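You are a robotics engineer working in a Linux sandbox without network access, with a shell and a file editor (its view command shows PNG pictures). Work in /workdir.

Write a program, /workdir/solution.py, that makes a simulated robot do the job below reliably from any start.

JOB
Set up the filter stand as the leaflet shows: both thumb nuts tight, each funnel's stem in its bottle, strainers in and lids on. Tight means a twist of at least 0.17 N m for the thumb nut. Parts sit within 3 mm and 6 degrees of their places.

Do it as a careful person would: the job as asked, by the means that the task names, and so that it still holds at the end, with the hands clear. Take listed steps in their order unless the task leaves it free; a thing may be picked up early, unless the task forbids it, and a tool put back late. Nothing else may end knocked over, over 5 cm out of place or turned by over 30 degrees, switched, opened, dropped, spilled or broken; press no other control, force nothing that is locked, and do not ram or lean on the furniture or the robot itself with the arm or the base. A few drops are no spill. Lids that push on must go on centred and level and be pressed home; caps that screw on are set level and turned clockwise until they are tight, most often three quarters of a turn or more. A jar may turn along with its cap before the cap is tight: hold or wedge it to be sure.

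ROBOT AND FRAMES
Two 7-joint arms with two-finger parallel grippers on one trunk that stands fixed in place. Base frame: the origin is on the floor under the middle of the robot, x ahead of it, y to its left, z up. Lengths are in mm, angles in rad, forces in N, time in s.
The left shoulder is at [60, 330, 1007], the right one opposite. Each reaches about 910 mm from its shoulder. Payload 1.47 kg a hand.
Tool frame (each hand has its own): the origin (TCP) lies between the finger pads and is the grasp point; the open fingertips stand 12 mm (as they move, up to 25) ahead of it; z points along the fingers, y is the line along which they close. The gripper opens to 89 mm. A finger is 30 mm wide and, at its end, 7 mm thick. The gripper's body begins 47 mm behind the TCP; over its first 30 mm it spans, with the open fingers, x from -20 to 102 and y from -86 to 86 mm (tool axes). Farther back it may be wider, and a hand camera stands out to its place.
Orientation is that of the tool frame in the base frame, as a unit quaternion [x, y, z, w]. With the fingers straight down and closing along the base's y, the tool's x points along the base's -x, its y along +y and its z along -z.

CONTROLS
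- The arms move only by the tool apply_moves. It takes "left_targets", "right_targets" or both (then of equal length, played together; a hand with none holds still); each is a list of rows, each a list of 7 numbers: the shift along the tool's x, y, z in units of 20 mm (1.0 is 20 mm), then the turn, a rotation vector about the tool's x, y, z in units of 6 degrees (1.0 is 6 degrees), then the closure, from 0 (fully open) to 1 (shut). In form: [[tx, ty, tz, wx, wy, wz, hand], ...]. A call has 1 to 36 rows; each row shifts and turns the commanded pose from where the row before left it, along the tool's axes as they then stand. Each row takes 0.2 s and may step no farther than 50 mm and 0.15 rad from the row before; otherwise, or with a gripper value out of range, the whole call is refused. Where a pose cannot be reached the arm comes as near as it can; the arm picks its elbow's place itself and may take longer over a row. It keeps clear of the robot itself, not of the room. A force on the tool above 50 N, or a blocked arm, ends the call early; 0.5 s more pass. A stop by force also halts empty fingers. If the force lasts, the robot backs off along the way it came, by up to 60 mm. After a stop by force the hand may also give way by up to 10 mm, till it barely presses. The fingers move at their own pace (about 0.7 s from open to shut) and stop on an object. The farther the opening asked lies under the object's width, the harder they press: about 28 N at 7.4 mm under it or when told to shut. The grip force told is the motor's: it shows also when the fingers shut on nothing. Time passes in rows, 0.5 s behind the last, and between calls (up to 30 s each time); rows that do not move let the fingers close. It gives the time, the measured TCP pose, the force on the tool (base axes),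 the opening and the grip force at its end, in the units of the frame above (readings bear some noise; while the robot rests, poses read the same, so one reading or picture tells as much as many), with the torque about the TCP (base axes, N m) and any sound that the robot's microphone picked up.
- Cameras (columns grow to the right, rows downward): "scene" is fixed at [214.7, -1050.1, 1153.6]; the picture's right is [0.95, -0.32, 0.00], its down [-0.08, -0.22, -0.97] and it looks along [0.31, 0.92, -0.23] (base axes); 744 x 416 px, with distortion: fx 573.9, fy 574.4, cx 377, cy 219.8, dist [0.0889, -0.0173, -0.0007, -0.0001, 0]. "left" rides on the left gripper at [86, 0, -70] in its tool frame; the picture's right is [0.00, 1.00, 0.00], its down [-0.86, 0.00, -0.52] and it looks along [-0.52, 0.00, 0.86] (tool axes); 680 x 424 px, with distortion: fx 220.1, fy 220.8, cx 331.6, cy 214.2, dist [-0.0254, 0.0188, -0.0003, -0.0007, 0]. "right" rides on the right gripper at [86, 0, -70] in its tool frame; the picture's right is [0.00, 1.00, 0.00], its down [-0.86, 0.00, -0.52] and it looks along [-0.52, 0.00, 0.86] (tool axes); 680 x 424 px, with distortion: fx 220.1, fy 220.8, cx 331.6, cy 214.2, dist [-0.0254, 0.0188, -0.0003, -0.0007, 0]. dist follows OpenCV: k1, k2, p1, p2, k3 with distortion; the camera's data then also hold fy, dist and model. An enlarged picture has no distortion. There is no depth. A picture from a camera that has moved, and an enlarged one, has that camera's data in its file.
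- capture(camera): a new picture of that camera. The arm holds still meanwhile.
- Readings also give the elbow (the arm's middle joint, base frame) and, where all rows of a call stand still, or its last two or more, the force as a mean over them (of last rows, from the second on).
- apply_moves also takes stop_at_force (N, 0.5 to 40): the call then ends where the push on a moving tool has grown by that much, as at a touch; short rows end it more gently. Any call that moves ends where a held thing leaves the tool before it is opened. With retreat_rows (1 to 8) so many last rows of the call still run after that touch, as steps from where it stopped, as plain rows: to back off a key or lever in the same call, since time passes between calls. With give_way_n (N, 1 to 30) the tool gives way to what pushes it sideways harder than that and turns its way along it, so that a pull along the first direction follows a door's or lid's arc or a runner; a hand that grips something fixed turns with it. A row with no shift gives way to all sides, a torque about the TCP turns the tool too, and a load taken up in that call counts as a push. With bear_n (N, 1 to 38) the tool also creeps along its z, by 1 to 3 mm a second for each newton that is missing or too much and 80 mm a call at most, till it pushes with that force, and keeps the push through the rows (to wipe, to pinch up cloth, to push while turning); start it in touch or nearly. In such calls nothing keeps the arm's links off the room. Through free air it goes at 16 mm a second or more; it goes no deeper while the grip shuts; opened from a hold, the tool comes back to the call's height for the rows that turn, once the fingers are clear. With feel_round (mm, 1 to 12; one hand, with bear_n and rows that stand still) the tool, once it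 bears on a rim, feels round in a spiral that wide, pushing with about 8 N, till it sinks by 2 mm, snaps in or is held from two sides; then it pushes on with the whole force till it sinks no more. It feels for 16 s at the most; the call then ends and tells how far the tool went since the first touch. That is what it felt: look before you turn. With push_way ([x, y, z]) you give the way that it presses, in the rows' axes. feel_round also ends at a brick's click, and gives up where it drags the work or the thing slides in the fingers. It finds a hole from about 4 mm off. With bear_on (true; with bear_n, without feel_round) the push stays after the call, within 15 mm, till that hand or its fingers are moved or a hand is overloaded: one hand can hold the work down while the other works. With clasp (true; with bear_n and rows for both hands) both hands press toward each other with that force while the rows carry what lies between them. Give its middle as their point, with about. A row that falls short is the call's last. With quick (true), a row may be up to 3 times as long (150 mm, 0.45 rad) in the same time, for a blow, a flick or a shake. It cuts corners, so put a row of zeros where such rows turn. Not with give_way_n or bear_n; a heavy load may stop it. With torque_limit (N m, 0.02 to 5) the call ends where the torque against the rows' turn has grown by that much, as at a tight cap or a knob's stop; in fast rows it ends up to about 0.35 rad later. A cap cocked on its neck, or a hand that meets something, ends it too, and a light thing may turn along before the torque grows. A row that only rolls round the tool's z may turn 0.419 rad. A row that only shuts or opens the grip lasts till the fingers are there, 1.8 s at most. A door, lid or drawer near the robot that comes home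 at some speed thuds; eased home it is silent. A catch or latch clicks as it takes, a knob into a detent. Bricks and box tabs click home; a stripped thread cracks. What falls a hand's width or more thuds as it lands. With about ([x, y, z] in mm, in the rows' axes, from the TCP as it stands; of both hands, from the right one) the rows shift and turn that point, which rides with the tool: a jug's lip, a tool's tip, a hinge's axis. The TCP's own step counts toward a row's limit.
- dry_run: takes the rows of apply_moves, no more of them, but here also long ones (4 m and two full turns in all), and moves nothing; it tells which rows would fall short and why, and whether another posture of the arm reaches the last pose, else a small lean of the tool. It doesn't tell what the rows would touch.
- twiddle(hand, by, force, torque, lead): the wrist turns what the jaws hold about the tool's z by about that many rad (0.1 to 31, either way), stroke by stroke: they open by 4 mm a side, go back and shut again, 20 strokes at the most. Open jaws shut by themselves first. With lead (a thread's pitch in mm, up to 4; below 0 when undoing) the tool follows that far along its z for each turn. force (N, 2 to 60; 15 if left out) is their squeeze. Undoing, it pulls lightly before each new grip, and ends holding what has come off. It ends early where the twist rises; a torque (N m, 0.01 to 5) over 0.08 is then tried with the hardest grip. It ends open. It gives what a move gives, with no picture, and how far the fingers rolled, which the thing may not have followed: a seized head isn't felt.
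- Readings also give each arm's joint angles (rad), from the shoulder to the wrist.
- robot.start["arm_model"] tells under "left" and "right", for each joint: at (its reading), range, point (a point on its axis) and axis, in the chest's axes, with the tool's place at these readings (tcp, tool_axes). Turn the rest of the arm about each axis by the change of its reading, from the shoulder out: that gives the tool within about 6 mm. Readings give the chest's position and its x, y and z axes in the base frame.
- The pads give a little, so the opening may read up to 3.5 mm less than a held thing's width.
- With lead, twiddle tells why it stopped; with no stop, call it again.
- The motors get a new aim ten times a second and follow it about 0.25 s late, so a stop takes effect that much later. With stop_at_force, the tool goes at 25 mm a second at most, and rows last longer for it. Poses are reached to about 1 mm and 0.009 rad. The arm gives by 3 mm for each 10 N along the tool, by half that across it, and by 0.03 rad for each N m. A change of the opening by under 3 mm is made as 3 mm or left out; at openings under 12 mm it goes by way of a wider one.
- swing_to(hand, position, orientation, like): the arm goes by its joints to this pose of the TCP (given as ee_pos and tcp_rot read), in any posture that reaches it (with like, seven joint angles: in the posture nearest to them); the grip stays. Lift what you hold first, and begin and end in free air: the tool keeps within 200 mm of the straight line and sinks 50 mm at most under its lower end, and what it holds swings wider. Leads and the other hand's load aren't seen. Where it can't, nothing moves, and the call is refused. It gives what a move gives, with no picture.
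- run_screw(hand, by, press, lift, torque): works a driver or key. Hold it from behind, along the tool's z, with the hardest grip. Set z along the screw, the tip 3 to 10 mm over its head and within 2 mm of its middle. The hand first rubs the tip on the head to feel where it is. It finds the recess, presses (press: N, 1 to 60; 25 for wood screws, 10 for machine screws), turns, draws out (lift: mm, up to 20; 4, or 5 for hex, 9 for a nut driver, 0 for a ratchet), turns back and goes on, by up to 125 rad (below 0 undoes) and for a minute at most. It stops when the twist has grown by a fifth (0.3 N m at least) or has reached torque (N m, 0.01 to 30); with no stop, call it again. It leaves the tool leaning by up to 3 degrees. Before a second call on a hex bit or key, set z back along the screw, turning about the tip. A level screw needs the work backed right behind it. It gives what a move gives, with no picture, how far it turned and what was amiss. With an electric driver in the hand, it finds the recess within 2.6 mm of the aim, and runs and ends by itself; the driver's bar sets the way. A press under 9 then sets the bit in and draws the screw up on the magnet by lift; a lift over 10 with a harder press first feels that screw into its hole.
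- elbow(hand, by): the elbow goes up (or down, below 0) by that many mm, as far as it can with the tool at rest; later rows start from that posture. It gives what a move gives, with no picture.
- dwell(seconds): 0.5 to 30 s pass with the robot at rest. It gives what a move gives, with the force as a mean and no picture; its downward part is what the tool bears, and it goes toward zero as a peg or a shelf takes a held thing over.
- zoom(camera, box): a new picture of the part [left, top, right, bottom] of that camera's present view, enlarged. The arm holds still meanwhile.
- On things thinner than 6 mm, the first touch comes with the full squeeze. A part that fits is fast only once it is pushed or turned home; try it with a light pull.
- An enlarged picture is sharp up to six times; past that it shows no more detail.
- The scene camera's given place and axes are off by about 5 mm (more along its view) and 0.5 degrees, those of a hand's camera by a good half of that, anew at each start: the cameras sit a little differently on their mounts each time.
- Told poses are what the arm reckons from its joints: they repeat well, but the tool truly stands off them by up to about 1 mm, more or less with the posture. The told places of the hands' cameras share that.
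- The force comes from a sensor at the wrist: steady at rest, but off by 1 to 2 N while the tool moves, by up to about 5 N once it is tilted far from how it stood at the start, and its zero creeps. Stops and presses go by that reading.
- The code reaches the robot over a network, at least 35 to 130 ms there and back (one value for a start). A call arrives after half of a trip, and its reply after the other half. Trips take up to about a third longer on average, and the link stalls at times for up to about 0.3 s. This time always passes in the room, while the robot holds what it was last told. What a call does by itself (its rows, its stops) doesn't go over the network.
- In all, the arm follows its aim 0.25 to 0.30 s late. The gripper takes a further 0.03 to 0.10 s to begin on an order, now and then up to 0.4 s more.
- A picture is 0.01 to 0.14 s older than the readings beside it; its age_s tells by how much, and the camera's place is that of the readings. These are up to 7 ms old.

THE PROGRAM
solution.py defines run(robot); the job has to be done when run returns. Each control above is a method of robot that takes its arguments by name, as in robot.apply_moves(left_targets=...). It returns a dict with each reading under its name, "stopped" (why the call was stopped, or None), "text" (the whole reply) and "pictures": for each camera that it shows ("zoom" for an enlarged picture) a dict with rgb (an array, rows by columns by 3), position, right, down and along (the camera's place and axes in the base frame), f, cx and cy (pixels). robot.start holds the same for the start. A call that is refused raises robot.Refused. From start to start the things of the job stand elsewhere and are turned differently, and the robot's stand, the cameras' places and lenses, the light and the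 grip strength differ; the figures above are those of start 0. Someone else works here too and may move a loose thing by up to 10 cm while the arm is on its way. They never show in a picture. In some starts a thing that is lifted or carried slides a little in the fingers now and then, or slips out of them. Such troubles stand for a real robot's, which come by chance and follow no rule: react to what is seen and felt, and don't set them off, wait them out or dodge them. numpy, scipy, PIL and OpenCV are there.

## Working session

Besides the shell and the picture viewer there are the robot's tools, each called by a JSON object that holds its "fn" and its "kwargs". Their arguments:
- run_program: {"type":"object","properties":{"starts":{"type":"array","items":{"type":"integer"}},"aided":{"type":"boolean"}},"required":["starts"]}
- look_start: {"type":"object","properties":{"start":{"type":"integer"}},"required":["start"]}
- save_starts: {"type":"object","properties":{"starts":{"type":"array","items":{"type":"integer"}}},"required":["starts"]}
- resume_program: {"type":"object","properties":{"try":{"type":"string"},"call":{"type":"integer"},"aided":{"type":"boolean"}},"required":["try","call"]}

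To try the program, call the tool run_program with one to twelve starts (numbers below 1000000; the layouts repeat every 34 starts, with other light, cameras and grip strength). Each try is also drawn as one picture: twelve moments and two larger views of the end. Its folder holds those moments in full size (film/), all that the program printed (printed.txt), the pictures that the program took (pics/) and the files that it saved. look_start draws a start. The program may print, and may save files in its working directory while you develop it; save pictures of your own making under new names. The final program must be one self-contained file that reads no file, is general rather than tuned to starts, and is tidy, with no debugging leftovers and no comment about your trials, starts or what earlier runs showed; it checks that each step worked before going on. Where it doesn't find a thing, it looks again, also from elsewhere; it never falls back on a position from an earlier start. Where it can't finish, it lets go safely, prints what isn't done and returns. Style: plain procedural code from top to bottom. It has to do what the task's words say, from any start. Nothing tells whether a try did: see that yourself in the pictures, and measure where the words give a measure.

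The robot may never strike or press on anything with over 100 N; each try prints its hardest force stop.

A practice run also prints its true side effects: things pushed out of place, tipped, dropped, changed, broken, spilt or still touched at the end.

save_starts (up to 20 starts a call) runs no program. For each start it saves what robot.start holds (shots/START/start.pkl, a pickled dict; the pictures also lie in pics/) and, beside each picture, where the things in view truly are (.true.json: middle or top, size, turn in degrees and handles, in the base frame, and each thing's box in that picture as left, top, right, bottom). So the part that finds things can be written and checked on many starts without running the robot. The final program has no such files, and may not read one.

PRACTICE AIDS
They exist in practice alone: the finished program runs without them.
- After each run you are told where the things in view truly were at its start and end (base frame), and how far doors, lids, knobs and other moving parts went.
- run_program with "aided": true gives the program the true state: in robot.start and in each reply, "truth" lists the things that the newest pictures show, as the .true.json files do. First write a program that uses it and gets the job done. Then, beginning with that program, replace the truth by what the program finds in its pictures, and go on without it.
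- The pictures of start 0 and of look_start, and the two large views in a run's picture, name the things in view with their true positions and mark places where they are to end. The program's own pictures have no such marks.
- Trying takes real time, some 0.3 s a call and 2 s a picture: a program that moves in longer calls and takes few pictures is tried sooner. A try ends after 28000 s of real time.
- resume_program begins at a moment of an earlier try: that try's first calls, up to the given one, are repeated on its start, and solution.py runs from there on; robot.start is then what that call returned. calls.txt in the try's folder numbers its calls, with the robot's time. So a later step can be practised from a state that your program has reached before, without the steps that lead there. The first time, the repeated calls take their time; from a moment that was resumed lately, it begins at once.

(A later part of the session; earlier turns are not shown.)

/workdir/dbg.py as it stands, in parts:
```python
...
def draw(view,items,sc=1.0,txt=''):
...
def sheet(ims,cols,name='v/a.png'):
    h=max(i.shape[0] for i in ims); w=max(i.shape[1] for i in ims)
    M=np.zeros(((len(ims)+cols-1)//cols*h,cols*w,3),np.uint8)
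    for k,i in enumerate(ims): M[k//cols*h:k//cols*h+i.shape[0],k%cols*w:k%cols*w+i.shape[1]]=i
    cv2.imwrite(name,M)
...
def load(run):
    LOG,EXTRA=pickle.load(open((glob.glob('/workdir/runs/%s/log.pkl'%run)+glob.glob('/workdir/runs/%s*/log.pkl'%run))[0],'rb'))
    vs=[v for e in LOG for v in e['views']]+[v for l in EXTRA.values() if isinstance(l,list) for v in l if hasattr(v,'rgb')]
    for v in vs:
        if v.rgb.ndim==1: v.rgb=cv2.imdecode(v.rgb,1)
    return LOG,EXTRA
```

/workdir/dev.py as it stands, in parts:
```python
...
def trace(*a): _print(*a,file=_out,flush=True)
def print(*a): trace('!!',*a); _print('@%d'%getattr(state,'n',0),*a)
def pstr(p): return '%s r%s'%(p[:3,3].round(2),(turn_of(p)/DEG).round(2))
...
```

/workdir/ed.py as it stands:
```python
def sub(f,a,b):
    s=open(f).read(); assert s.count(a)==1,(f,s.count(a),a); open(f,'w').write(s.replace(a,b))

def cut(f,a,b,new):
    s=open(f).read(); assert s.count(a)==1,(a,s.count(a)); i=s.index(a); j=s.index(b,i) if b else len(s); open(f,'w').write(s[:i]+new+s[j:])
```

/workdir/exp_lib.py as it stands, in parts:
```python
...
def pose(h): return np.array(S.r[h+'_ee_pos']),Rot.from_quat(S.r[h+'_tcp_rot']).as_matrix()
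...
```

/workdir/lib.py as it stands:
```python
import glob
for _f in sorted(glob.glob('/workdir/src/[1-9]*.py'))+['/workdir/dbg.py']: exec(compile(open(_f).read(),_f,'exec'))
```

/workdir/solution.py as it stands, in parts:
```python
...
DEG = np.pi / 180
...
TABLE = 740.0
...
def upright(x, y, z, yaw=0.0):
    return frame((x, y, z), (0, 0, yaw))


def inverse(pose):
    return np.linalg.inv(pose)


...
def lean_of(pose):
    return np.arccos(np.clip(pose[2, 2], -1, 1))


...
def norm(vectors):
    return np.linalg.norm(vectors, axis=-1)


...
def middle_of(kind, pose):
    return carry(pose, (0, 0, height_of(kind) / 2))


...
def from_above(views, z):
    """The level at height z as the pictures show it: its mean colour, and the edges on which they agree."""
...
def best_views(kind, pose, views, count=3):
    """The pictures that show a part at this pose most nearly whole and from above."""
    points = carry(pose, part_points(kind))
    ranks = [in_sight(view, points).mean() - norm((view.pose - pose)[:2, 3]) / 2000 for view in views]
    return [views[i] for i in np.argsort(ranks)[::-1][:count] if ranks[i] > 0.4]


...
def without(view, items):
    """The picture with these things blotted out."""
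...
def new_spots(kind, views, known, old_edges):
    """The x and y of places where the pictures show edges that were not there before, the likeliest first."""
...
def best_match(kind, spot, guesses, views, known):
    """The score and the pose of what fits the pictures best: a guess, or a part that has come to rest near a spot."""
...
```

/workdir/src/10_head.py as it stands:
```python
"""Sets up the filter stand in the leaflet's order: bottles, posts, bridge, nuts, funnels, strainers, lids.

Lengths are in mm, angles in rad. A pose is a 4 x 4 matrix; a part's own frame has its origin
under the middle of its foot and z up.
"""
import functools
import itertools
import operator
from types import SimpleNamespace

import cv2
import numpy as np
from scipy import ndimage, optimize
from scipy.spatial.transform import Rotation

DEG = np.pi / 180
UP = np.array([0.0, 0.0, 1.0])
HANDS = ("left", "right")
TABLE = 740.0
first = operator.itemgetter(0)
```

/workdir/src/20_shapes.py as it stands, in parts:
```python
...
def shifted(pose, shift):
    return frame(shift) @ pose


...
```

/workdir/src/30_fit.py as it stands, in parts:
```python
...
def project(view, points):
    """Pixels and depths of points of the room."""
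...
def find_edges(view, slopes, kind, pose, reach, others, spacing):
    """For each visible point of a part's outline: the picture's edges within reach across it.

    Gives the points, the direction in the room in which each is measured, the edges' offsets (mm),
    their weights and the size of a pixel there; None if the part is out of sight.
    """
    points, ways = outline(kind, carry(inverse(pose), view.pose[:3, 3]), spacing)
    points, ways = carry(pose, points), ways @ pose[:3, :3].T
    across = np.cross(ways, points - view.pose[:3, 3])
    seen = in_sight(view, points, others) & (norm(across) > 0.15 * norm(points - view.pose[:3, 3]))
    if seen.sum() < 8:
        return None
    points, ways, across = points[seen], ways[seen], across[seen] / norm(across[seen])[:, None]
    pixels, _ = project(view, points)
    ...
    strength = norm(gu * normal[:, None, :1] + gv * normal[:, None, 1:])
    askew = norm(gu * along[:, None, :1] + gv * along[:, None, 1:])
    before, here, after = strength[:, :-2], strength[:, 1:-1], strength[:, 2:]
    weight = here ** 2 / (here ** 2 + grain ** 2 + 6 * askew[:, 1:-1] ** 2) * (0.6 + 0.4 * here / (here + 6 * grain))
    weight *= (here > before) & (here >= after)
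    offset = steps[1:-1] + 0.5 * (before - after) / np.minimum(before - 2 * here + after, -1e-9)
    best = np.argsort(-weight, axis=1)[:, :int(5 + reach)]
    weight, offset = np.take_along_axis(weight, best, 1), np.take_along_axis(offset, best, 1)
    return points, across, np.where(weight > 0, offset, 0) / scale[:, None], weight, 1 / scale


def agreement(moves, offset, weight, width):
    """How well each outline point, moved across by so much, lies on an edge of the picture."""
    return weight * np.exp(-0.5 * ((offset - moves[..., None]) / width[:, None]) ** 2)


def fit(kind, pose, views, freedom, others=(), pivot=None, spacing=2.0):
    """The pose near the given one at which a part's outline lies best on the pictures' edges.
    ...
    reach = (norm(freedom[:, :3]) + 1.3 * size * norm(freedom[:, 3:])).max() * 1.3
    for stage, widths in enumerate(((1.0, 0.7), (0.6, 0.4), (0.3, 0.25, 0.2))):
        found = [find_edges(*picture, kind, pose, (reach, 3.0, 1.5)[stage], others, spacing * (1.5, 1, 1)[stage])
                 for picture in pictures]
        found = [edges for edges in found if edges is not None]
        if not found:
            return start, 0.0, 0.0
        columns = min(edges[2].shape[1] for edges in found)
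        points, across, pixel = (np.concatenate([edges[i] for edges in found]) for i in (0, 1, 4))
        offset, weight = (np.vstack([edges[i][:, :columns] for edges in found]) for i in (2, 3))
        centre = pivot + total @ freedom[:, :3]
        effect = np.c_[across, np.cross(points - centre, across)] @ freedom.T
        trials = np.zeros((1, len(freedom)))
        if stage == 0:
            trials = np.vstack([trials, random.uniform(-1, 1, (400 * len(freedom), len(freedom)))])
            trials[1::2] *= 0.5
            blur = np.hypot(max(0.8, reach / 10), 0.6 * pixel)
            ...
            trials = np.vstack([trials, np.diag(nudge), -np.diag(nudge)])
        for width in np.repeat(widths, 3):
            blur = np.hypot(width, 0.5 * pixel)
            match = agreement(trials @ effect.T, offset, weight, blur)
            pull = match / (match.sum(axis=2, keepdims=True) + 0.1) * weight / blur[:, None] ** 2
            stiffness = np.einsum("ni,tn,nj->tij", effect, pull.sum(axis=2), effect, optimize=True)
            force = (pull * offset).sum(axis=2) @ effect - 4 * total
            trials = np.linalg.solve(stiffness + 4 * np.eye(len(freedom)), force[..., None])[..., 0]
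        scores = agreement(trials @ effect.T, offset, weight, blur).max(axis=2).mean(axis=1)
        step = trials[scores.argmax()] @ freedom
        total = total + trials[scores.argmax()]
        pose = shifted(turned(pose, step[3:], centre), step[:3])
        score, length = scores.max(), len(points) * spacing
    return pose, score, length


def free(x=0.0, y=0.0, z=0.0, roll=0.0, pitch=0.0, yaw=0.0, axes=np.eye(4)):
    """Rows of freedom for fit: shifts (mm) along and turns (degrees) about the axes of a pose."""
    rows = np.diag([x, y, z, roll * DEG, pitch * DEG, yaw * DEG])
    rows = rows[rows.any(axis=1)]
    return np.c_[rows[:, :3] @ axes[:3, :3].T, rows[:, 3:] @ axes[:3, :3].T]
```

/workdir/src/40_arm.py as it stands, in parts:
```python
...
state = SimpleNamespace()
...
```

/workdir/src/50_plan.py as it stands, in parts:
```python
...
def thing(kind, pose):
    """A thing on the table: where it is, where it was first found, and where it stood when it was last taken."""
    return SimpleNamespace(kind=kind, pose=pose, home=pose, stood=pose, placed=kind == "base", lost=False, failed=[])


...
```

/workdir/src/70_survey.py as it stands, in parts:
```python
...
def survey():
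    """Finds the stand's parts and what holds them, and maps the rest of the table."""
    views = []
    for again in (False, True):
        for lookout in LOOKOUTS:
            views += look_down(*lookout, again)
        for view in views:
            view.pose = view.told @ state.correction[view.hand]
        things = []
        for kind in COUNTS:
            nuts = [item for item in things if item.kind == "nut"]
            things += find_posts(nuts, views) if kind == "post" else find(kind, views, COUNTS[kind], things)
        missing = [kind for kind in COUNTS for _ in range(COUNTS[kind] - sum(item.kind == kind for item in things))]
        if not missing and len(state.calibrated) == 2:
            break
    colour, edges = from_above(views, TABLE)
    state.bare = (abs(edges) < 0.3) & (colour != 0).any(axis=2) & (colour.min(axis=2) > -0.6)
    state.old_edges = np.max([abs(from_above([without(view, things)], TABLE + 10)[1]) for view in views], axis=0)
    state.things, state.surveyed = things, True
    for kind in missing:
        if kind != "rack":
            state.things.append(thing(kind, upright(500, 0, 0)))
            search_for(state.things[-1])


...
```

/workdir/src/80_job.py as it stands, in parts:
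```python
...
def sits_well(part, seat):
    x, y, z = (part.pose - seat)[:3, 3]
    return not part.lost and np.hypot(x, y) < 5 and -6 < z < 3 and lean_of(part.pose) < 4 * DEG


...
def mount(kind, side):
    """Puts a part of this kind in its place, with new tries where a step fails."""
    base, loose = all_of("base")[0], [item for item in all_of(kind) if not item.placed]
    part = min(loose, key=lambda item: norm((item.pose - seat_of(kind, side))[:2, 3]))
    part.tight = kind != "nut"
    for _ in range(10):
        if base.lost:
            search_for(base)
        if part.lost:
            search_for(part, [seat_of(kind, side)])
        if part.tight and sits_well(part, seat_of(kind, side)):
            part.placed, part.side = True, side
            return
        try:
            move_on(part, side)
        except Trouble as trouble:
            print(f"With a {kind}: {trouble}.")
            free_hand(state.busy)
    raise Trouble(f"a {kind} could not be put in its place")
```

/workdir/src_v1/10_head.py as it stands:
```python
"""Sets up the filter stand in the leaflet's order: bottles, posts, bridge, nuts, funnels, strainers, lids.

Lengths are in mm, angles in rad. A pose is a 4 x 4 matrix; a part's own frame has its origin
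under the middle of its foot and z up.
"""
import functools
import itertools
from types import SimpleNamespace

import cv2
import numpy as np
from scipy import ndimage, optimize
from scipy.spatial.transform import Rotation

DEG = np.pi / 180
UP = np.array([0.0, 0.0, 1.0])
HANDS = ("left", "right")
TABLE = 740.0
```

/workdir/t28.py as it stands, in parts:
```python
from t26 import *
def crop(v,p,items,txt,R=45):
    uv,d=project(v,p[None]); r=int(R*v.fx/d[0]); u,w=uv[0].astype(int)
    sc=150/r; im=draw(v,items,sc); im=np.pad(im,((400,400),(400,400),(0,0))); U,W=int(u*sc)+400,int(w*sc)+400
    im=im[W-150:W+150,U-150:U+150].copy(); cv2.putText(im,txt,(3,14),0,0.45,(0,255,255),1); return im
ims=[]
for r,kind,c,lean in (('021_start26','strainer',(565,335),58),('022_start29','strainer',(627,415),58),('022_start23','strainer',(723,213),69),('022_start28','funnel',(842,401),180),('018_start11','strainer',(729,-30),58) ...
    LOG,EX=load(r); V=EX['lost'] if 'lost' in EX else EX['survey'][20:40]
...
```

```bash
cd /workdir && python3 - <<'EOF'
from ed import *
f='src/80_job.py'
sub(f,'''    part.tight = kind != "nut"
''','')
sub(f,'if part.tight and sits_well(part','if (part.tight or kind != "nut") and sits_well(part')
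sub('src/50_plan.py','''    return SimpleNamespace(kind=kind, pose=pose, home=pose, stood=pose, placed=kind == "base", lost=False, failed=[])''','''    return SimpleNamespace(kind=kind, pose=pose, home=pose, stood=pose, placed=kind == "base", lost=False, tight=False,
                           failed=[])''')
EOF
cat > lint.py <<'EOF'
import ast,builtins,symtable,re,sys
src=open('solution.py').read(); tree=ast.parse(src)
top=symtable.symtable(src,'s','exec'); G={s.get_name() for s in top.get_symbols() if s.is_assigned() or s.is_imported() or s.is_namespace()}
def walk(t):
    for s in t.get_symbols():
        n=s.get_name()
        if s.is_global() and s.is_referenced() and n not in G and not hasattr(builtins,n): print('undefined',n,'in',t.get_name())
        if t.get_type()=='function' and s.is_local() and not s.is_referenced() and not s.is_free() and n!='_' and not n.startswith('.') and not any(n in [x.get_name() for x in c.get_symbols()] for c in t.get_children()): print('unused local',n,'in',t.get_name())
        if t.get_type()=='function' and s.is_local() and n in G: print('shadow',n,'in',t.get_name())
    for c in t.get_children(): walk(c)
walk(top)
for n in G:
    if len(re.findall(r'\b%s\b'%n,src))<2 and n!='run': print('unused',n)
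for i,l in enumerate(src.split('\n')):
    if len(l)>120: print('long',i+1,len(l),l[:60])
EOF
./build.sh; python3 lint.py
cat > t31.py <<'EOF'
# offline search test on drop datasets
from lib import *
import sys
NAMES={'filter stand base':'base','funnel bridge':'bridge','square post':'post','catch bottle':'bottle','plastic funnel':'funnel','cone strainer':'strainer','strainer lid':'lid','thumb nut':'nut','funnel rack':'rack'}
ims=[]
for r in sys.argv[1:]:
    LOG,EX=load(r); V=EX['lost']; B=EX['survey'][:16]
    for a,b in zip(V,B): b.pose=b.told@inverse(a.told)@a.pose
    T=[(NAMES[t['name']],np.array(t['centre']),t['tilt']) for t in EX['truth'] if t['name'] in NAMES]
    before=EX.get('before',EX['dropped'])
    colour,edges=from_above(B,TABLE)
    bare=(abs(edges) < 0.3) & (colour != 0).any(axis=2) & (colour.min(axis=2) > -0.6)
    old=np.max([abs(from_above([without(view, before)], TABLE + 10)[1]) for view in B], axis=0)
    im=np.clip(np.exp(colour)*170,0,255).astype(np.uint8)[...,::-1].copy(); im2=im.copy(); im2[bare]=(0,160,0); ims+=[im,im2]
    known=[o for o in EX['dropped'] if any(k==o.kind and t<20 and norm(c[:2]-o.pose[:2,3])<12 for k,c,t in T) or o.kind=='block']
    lost=[(k,c,t) for k,c,t in T if not any(k==o.kind and t<20 and norm(c[:2]-o.pose[:2,3])<12 for o in known)]
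    print('==',r,[(k,c.astype(int).tolist(),t) for k,c,t in lost])
    for k,c,t in lost:
        S=new_spots(k,V,known,old); d=[int(norm(s-c[:2])) for s in S]
        if not S: print('  ',k,'no spots'); continue
        i=int(np.argmin(d)); t0=time.time()
        vs=best_views(k,upright(*S[i],TABLE),V,2)
        sc,p=best_match(k,S[i],[],vs,known)
        print('  ',k,c.astype(int),t,'spots',len(S),'rank',i,'d',d[i],'-> %.2f'%sc,p is not None and (middle_of(k,p).round(),round(lean_of(p)/DEG)),'%.0fs'%(time.time()-t0),flush=True)
sheet(ims[:4],4)
EOF
python3 t31.py 021_start26 022_start29 2>&1 | tail -30; tail -6 t30.out
```

```text
1585 solution.py
shadow i in outline
shadow sign in outline
unused local a in outline
unused local b in outline
shadow s in outline
shadow t in outline
shadow sign in hand_boxes
shadow i in genexpr
shadow t in genexpr
unused local others in fit
unused local i in genexpr
shadow i in genexpr
unused local i in genexpr
shadow i in genexpr
shadow i in forward
shadow t in between
unused local closure in rows_for
shadow i in steps_to
shadow i in drive
unused local kind in all_of
unused local spacing in box_points
unused local width in fingertips
unused local low in clearance
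unused local high in clearance
shadow i in crossings
unused local limit in route
unused local height in route
unused local foot in draw_out
unused local rise in grips_at
unused local part in best_pair
unused local places in best_pair
unused local x in rests_for
unused local y in rests_for
unused local yaw in rests_for
unused local edges in calibrate
unused local edges in ring_spots
unused local points in best_views
shadow i in best_views
unused local rack in find
unused local views in find_posts
unused local known in new_spots
unused local parts in sweep
shadow t in genexpr
unused local spot in best_match
unused local start in round_stud
unused local axis in round_stud
unused local sink in round_stud
shadow t in round_stud
long 950 121         found, score, _ = fit(kind, pose, views, freedom, ot
long 1248 122         if not any(item.kind == kind and norm(middle_of(kind
== 021_start26 [('strainer', [565, 335, 755], 58)]
   strainer [565 335 755] 58 spots 9 rank 0 d 23 -> 0.28 (array([565., 337., 757.]), 58) 4s
== 022_start29 [('post', [673, -7, 747], 90), ('bottle', [582, -188, 786], 50), ('funnel', [386, 523, 781], 180), ('funnel', [463, 193, 756], 70), ('strainer', [627, 415, 755], 58), ('lid', [493, 269, 755], 138)]
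   post [673  -7 747] 90 spots 26 rank 3 d 14 -> 0.79 (array([670.,  -3., 732.]), 84) 3s
   bottle [ 582 -188  786] 50 spots 15 rank 0 d 27 -> 0.18 (array([ 583., -186.,  780.]), 102) 1s
   funnel [386 523 781] 180 spots 22 rank 3 d 28 -> 0.23 (array([391., 516., 780.]), 172) 1s
   funnel [463 193 756] 70 spots 22 rank 0 d 37 -> 0.32 (array([398., 232., 759.]), 75) 2s
   strainer [627 415 755] 58 spots 17 rank 5 d 13 -> 0.27 (array([628., 413., 756.]), 58) 3s
   lid [493 269 755] 138 spots 15 rank 0 d 15 -> 0.18 (array([492., 269., 753.]), 0) 0s
29 bo:l16p-1- bo:r0p1-1 po:r32-- po:r8-- br:l0p111 nu:l16-1 nu:r0p1-1 fu:l0p111 fu:l011 st:l0-1 st:l011 li:l011 li:l2423 10s
30 bo:r0-- bo:r0-1 po:r8-- po:r1611 br:l0p11- nu:r0p1-- nu:r16-1 fu:l16p111 fu:l81- st:l8-1 st:l40-1 li:l8-1 li:l011 11s
31 bo:r16-- bo:r0-- po:r321- po:r81- br:r16-- nu:r40-3 nu:r01- fu:l32p-23 fu:l16-- st:l24-- st:l1611 li:r16p11- li:r81- 10s
32 bo:r8-- bo:r161- po:r161- po:r24-- br:l40p-1- nu:r24p2-- nu:r32-- fu:l40p-23 fu:l321- st:r24p1-- st:r24-- li:r161- li:r24-- 9s
33 bo:l0p-1- bo:r0p1-1 po:r16-- po:r0-- br:r0-1 nu:l16p111 nu:r0p1-3 fu:l0p12- fu:l0-- st:l0-1 st:l011 li:l011 li:r8p111 15s
route time 0.10633065957717228 0.8105311393737793
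```

View /workdir/v/a.png

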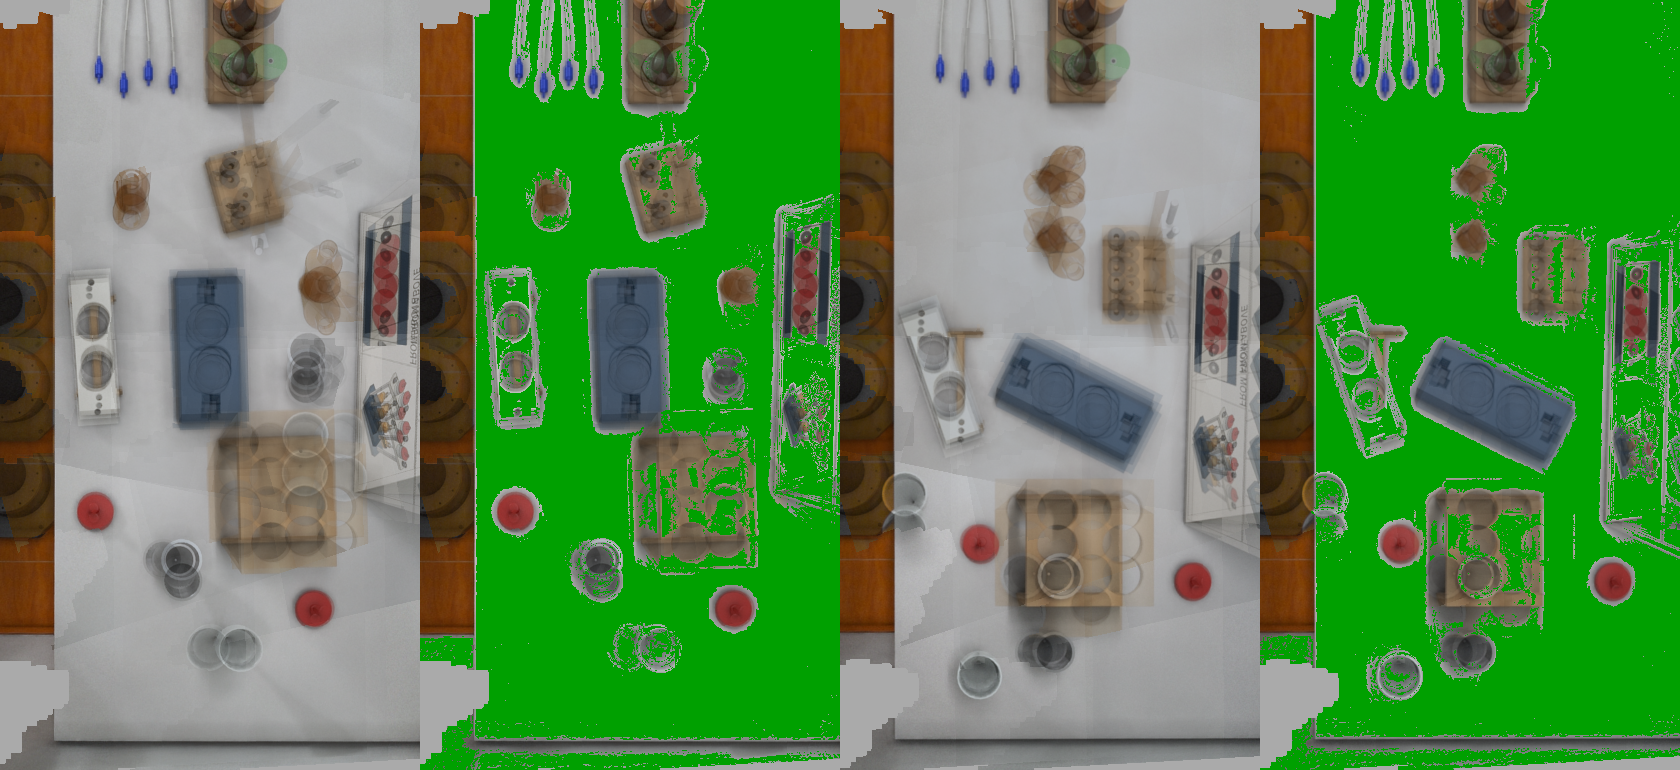

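```bash
cd /workdir && python3 - <<'EOF'
from ed import *
f='src/70_survey.py'
sub(f,'''    state.bare = (abs(edges) < 0.3) & (colour != 0).any(axis=2) & (colour.min(axis=2) > -0.6)
''','''    areas, _ = ndimage.label((abs(edges) < 0.3) & (colour != 0).any(axis=2) & (colour.min(axis=2) > -0.6))
    state.bare = areas == np.bincount(areas[areas > 0]).argmax()
''')
s=open('lint.py').read()
s=s.replace("""        if t.get_type()=='function' and s.is_local() and n in G: print('shadow',n,'in',t.get_name())\n""","")
s=s.replace("print('unused local',n,'in',t.get_name())","pass")
s+='''
for f in ast.walk(tree):
    if isinstance(f,ast.FunctionDef):
        st={n.id for n in ast.walk(f) if isinstance(n,ast.Name) and isinstance(n.ctx,ast.Store)}|{a.arg for a in f.args.args}
        ld={n.id for n in ast.walk(f) if isinstance(n,ast.Name) and isinstance(n.ctx,ast.Load)}
        for n in st-ld-{'_'}: print('unused local',n,'in',f.name)
        for n in st&{x.name for x in tree.body if isinstance(x,ast.FunctionDef)}: print('shadow',n,'in',f.name)
'''
open('lint.py','w').write(s)
s=open('t31.py').read()
s=s.replace("; ims+=[im,im2]","").replace("sheet(ims[:4],4)","sheet(ims,6)")
s=s.replace("        print('  ',k,c.astype","        if p is not None: ims+=[crop(v,middle_of(k,p),[(k,p,known)],'%s %s %.2f'%(r[-2:],k,sc),100 if k=='post' else 60) for v in vs]\n        print('  ',k,c.astype")
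s=s.replace("ims=[]\n","""ims=[]
def crop(v,p,items,txt,R=45):
    uv,d=project(v,p[None]); r=int(R*v.fx/d[0]); u,w=uv[0].astype(int)
    sc=140/r; im=draw(v,items,sc); im=np.pad(im,((600,600),(600,600),(0,0))); U,W=int(u*sc)+600,int(w*sc)+600
    im=im[W-140:W+140,U-140:U+140].copy(); cv2.putText(im,txt,(3,14),0,0.45,(0,255,255),1); return im
""",1)
open('t31.py','w').write(s)
EOF
python3 t31.py 022_start29 022_start28 2>&1 | tail -30
```

```text
== 022_start29 [('post', [673, -7, 747], 90), ('bottle', [582, -188, 786], 50), ('funnel', [386, 523, 781], 180), ('funnel', [463, 193, 756], 70), ('strainer', [627, 415, 755], 58), ('lid', [493, 269, 755], 138)]
   post [673  -7 747] 90 spots 26 rank 3 d 14 -> 0.79 (array([670.,  -3., 732.]), 84) 3s
   bottle [ 582 -188  786] 50 spots 15 rank 0 d 27 -> 0.18 (array([ 583., -186.,  780.]), 102) 1s
   funnel [386 523 781] 180 spots 22 rank 3 d 28 -> 0.23 (array([391., 516., 780.]), 172) 1s
   funnel [463 193 756] 70 spots 22 rank 0 d 37 -> 0.32 (array([398., 232., 759.]), 75) 2s
   strainer [627 415 755] 58 spots 17 rank 5 d 13 -> 0.27 (array([628., 413., 756.]), 58) 3s
   lid [493 269 755] 138 spots 15 rank 0 d 15 -> 0.18 (array([492., 269., 753.]), 0) 0s
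== 022_start28 [('funnel', [736, 183, 756], 70), ('strainer', [696, 601, 765], 180), ('post', [677, -69, 747], 90), ('bottle', [492, -101, 763], 90), ('funnel', [842, 401, 781], 180), ('strainer', [451, 464, 765], 180), ('lid', [532, 282, 754], 0)]
   funnel [736 183 756] 70 spots 23 rank 8 d 19 -> 0.34 (array([733., 185., 757.]), 70) 2s
   strainer [696 601 765] 180 spots 10 rank 1 d 19 -> 0.37 (array([692., 602., 766.]), 57) 2s
   post [677 -69 747] 90 spots 28 rank 7 d 63 -> 0.73 (array([665., -97., 733.]), 83) 3s
   bottle [ 492 -101  763] 90 spots 10 rank 0 d 25 -> 0.56 (array([487., -99., 758.]), 90) 1s
   funnel [842 401 781] 180 spots 23 rank 3 d 25 -> 0.39 (array([839., 404., 781.]), 180) 1s
   strainer [451 464 765] 180 spots 10 rank 0 d 17 -> 0.30 (array([448., 468., 766.]), 180) 3s
   lid [532 282 754] 0 spots 10 rank 0 d 16 -> 0.53 (array([529., 285., 753.]), 0) 0s
```

View /workdir/v/a.png

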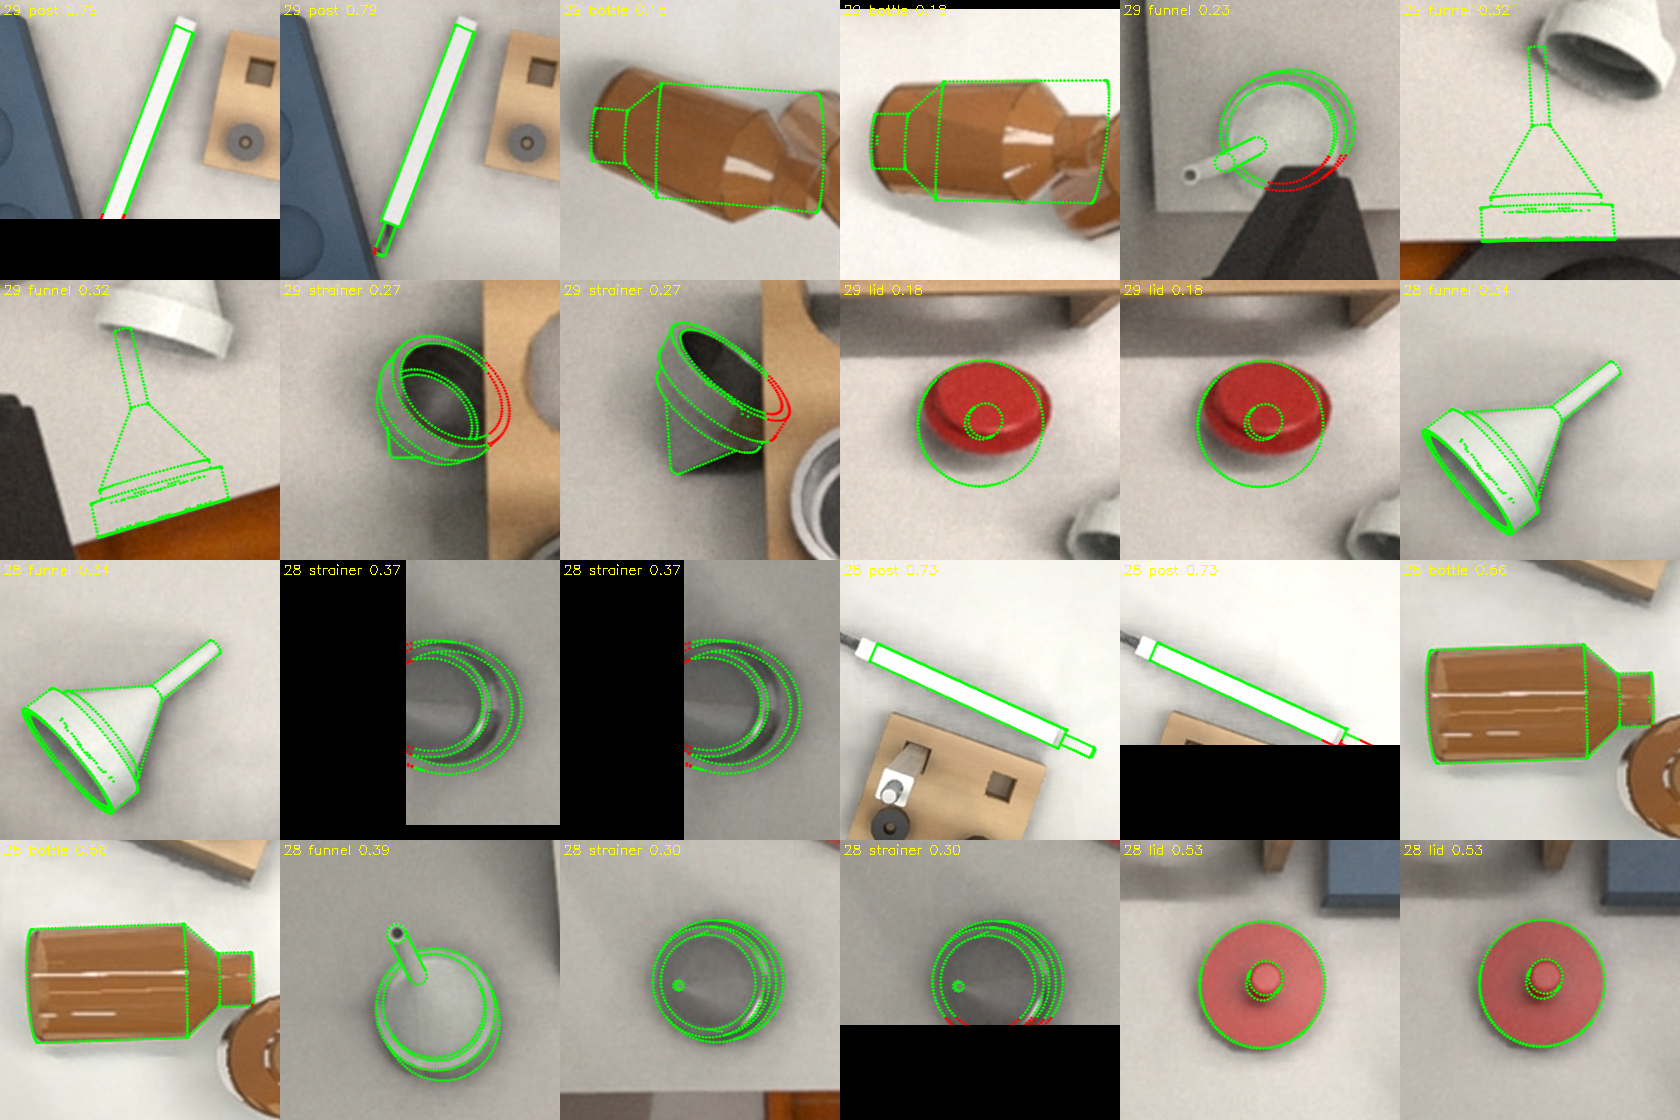

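```bash
cd /workdir && cp src/30_fit.py /tmp/30_fit_old.py && python3 - <<'EOF'
from ed import *
f='src/30_fit.py'
sub(f,'''    Gives the points, the direction in the room in which each is measured, the edges' offsets (mm),
    their weights and the size of a pixel there; None if the part is out of sight.
''','''    Gives the points, the direction in the room in which each is measured, the edges' offsets (mm), their weights,
    the size of a pixel there and how many points crowd there; None if the part is out of sight.
''')
sub(f,'''    return points, across, np.where(weight > 0, offset, 0) / scale[:, None], weight, 1 / scale
''','''    crowd = np.exp(-0.5 * (distance.cdist(pixels, pixels) / (2.5 * scale)) ** 2).sum(axis=0)
    return points, across, np.where(weight > 0, offset, 0) / scale[:, None], weight, 1 / scale, crowd
''')
sub(f,'''points, across, pixel = (np.concatenate([edges[i] for edges in found]) for i in (0, 1, 4))''','''points, across, pixel, crowd = (np.concatenate([edges[i] for edges in found]) for i in (0, 1, 4, 5))''')
sub(f,'''        scores = agreement(trials @ effect.T, offset, weight, blur).max(axis=2).mean(axis=1)
''','''        matches = agreement(trials @ effect.T, offset, weight, blur).max(axis=2)
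        scores = matches.mean(axis=1)
''')
sub(f,'''        score, length = scores.max(), len(points) * spacing''','''        score, length = scores.max(), np.average(matches[scores.argmax()], weights=1 / crowd)''')
sub('src/10_head.py','from scipy.spatial.transform','from scipy.spatial import distance\nfrom scipy.spatial.transform')
EOF
cat > t32.py <<'EOF'
from lib import *
import collections,re
R=collections.defaultdict(list); rs=np.random.default_rng(1)
for r in ['019_start17','019_start20','018_start13','019_start21','018_start9']:
    LOG,EX=load(r); names={int(m[0]):m[1] for m in re.findall(r'fit(\d+) @\d+ (\w+)',open(glob.glob('runs/%s*/trace.txt'%r)[0]).read())}
    for i,e in enumerate(LOG):
        if e['kind']=='fingers' or names[i] in('find','find_posts') or (i and names[i-1]==names[i] and e['views'][0].n==LOG[i-1]['views'][0].n): continue
        p,a,b=fit(e['kind'],e['start'],e['views'],e['freedom'],e['others'],**e['k'])
        ang=rs.uniform(0,6.3); q=shifted(e['start'],np.array([np.cos(ang),np.sin(ang),0])*22)
        _,c,d=fit(e['kind'],q,e['views'],free(6,6,4,9,9),e['others'],**e['k'])
        R[names[i],e['kind']].append((a,b,c,d))
for k in sorted(R):
    A=np.array(R[k]); print('%-14s %-9s n%3d true old min %.2f med %.2f | new min %.2f med %.2f || false old max %.2f new max %.2f'%(*k,len(A),A[:,0].min(),np.median(A[:,0]),A[:,1].min(),np.median(A[:,1]),A[:,2].max(),A[:,3].max()))
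EOF
python3 t32.py
```

```text
look_at_seat   base      n 22 true old min 0.54 med 0.70 | new min 0.55 med 0.74 || false old max 0.52 new max 0.53
look_at_seat   bridge    n 10 true old min 0.66 med 0.74 | new min 0.64 med 0.73 || false old max 0.32 new max 0.46
look_at_seat   funnel    n 10 true old min 0.45 med 0.55 | new min 0.38 med 0.48 || false old max 0.10 new max 0.10
look_at_seat   post      n 15 true old min 0.38 med 0.47 | new min 0.26 med 0.35 || false old max 0.29 new max 0.38
look_at_seat   strainer  n 10 true old min 0.45 med 0.62 | new min 0.42 med 0.61 || false old max 0.43 new max 0.35
look_in_hand   bottle    n 10 true old min 0.54 med 0.59 | new min 0.52 med 0.57 || false old max 0.25 new max 0.24
look_in_hand   bridge    n  5 true old min 0.46 med 0.52 | new min 0.50 med 0.56 || false old max 0.11 new max 0.11
look_in_hand   funnel    n 10 true old min 0.49 med 0.53 | new min 0.47 med 0.50 || false old max 0.11 new max 0.13
look_in_hand   lid       n 10 true old min 0.56 med 0.62 | new min 0.58 med 0.63 || false old max 0.26 new max 0.25
look_in_hand   nut       n 10 true old min 0.61 med 0.67 | new min 0.62 med 0.69 || false old max 0.27 new max 0.28
look_in_hand   post      n 12 true old min 0.44 med 0.61 | new min 0.41 med 0.60 || false old max 0.58 new max 0.61
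look_in_hand   strainer  n 10 true old min 0.49 med 0.61 | new min 0.49 med 0.61 || false old max 0.16 new max 0.16
seen_loose     bottle    n 20 true old min 0.49 med 0.61 | new min 0.49 med 0.60 || false old max 0.25 new max 0.26
seen_loose     bridge    n 10 true old min 0.48 med 0.53 | new min 0.54 med 0.59 || false old max 0.26 new max 0.35
seen_loose     funnel    n 20 true old min 0.38 med 0.54 | new min 0.35 med 0.53 || false old max 0.14 new max 0.17
seen_loose     lid       n 23 true old min 0.11 med 0.62 | new min 0.12 med 0.62 || false old max 0.18 new max 0.19
seen_loose     nut       n 20 true old min 0.53 med 0.60 | new min 0.53 med 0.61 || false old max 0.39 new max 0.36
seen_loose     post      n 20 true old min 0.54 med 0.62 | new min 0.54 med 0.62 || false old max 0.59 new max 0.59
seen_loose     strainer  n 20 true old min 0.43 med 0.54 | new min 0.45 med 0.54 || false old max 0.16 new max 0.16
sits_well      bottle    n 10 true old min 0.60 med 0.67 | new min 0.61 med 0.68 || false old max 0.23 new max 0.20
sits_well      bridge    n  5 true old min 0.37 med 0.43 | new min 0.38 med 0.49 || false old max 0.15 new max 0.19
sits_well      funnel    n 10 true old min 0.33 med 0.50 | new min 0.32 med 0.46 || false old max 0.13 new max 0.12
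sits_well      lid       n 10 true old min 0.60 med 0.66 | new min 0.58 med 0.67 || false old max 0.17 new max 0.16
sits_well      post      n 10 true old min 0.50 med 0.57 | new min 0.51 med 0.59 || false old max 0.37 new max 0.37
sits_well      strainer  n 10 true old min 0.37 med 0.48 | new min 0.35 med 0.47 || false old max 0.16 new max 0.17
```

```bash
cd /workdir && for r in runs/021_* runs/022_*; do echo $r; grep -h "^\[(\|^ck\|gen" $r/printed.txt | cut -c1-400; done; python3 - <<'EOF'
from lib import *
for r in ['021_start24','021_start25','021_start26','021_start27']:
    LOG,EX=load(r)
    print(r,[(t['centre'],t['yaw'],t['tilt'],t['foot_top_z']) for t in EX['truth'] if t['name']=='square post'],[pstr(o.pose) for o in EX['dropped'] if o.kind=='post'])
EOF
```

```text
runs/021_start24
@262 gen strainer the strainer is not where it was seen
ck 326 forced 0
[('bridge', [478, 130, 755], 8), ('funnel', [551, 549, 757], 71), ('strainer', [728, 362, 765], 180), ('funnel', [705, 511, 756], 70)]
runs/021_start25
ck 234 forced 0
[('funnel', [751, 36, 756], 70)]
runs/021_start26
ck 229 forced 0
[('strainer', [565, 335, 755], 58)]
runs/021_start27
ck 215 forced 0
[('post', [718, -280, 831], 8)]
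runs/022_start23
@56 gen nut no grip reaches the nut and its place
ck 177 forced 1
[('bridge', [403, -43, 755], 2), ('post', [665, -170, 747], 90), ('bottle', [366, -247, 764], 90), ('funnel', [578, 306, 835], 71), ('strainer', [369, 431, 765], 180), ('funnel', [768, 234, 756], 71), ('strainer', [723, 213, 759], 69)]
runs/022_start28
@49 gen nut no grip reaches the nut and its place
@118 gen funnel the funnel is not where it was seen
@143 gen strainer the left hand met something
ck 204 forced 1
[('funnel', [736, 183, 756], 70), ('strainer', [696, 601, 765], 180), ('post', [677, -69, 747], 90), ('bottle', [492, -101, 763], 90), ('funnel', [842, 401, 781], 180), ('strainer', [451, 464, 765], 180)]
runs/022_start29
@54 gen nut no grip reaches the nut and its place
ck 157 forced 1
[('post', [673, -7, 747], 90), ('bottle', [582, -188, 786], 50), ('funnel', [386, 523, 781], 180), ('funnel', [463, 193, 756], 70), ('strainer', [627, 415, 755], 58), ('lid', [493, 269, 755], 138)]
runs/022_start30
@52 gen nut no grip reaches the nut and its place
ck 168 forced 1
[('bridge', [493, 62, 755], 2), ('post', [686, -255, 773], 90), ('funnel', [658, 417, 756], 70), ('strainer', [646, 284, 829], 92), ('bottle', [692, -121, 764], 90), ('funnel', [720, 74, 756], 71), ('strainer', [739, 306, 755], 58), ('lid', [488, 239, 755], 4)]
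runs/022_start31
@68 gen post the right hand did not get there
    print('gen',kind,t); state.held[state.busy]=None; free_hands()
021_start24 [([775.0, -137.0, 831.0], -101.0, 0, [746.0, 916.0]), ([765.0, -196.0, 831.0], -99.0, 0, [746.0, 916.0])] ['[ 774.41 -135.17  746.  ] r[  -0.     -0.   -100.55]', '[ 764.02 -194.16  746.  ] r[  -0.     -0.   -101.22]']
021_start25 [([722.0, -227.0, 831.0], -114.0, 0, [746.0, 916.0]), ([701.0, -283.0, 831.0], -108.0, 0, [746.0, 916.0])] ['[ 721.47 -226.62  746.  ] r[  -0.     -0.   -106.67]', '[ 702.55 -280.57  746.  ] r[  -0.     -0.   -104.28]']
021_start26 [([663.0, -213.0, 831.0], -109.0, 0, [746.0, 916.0]), ([647.0, -270.0, 831.0], -106.0, 0, [746.0, 916.0])] ['[ 662.64 -212.38  746.  ] r[  -0.    -0.  -104.5]', '[ 647.61 -270.84  746.  ] r[  -0.     -0.   -106.11]']
021_start27 [([725.0, -230.0, 831.0], -95.0, 0, [746.0, 916.0]), ([718.0, -280.0, 831.0], -98.0, 8, [746.0, 916.0])] ['[ 725.06 -230.21  746.  ] r[ -0.    -0.   -99.42]', '[ 717.66 -286.67  746.  ] r[ -0.   -0.  -95.1]']
```

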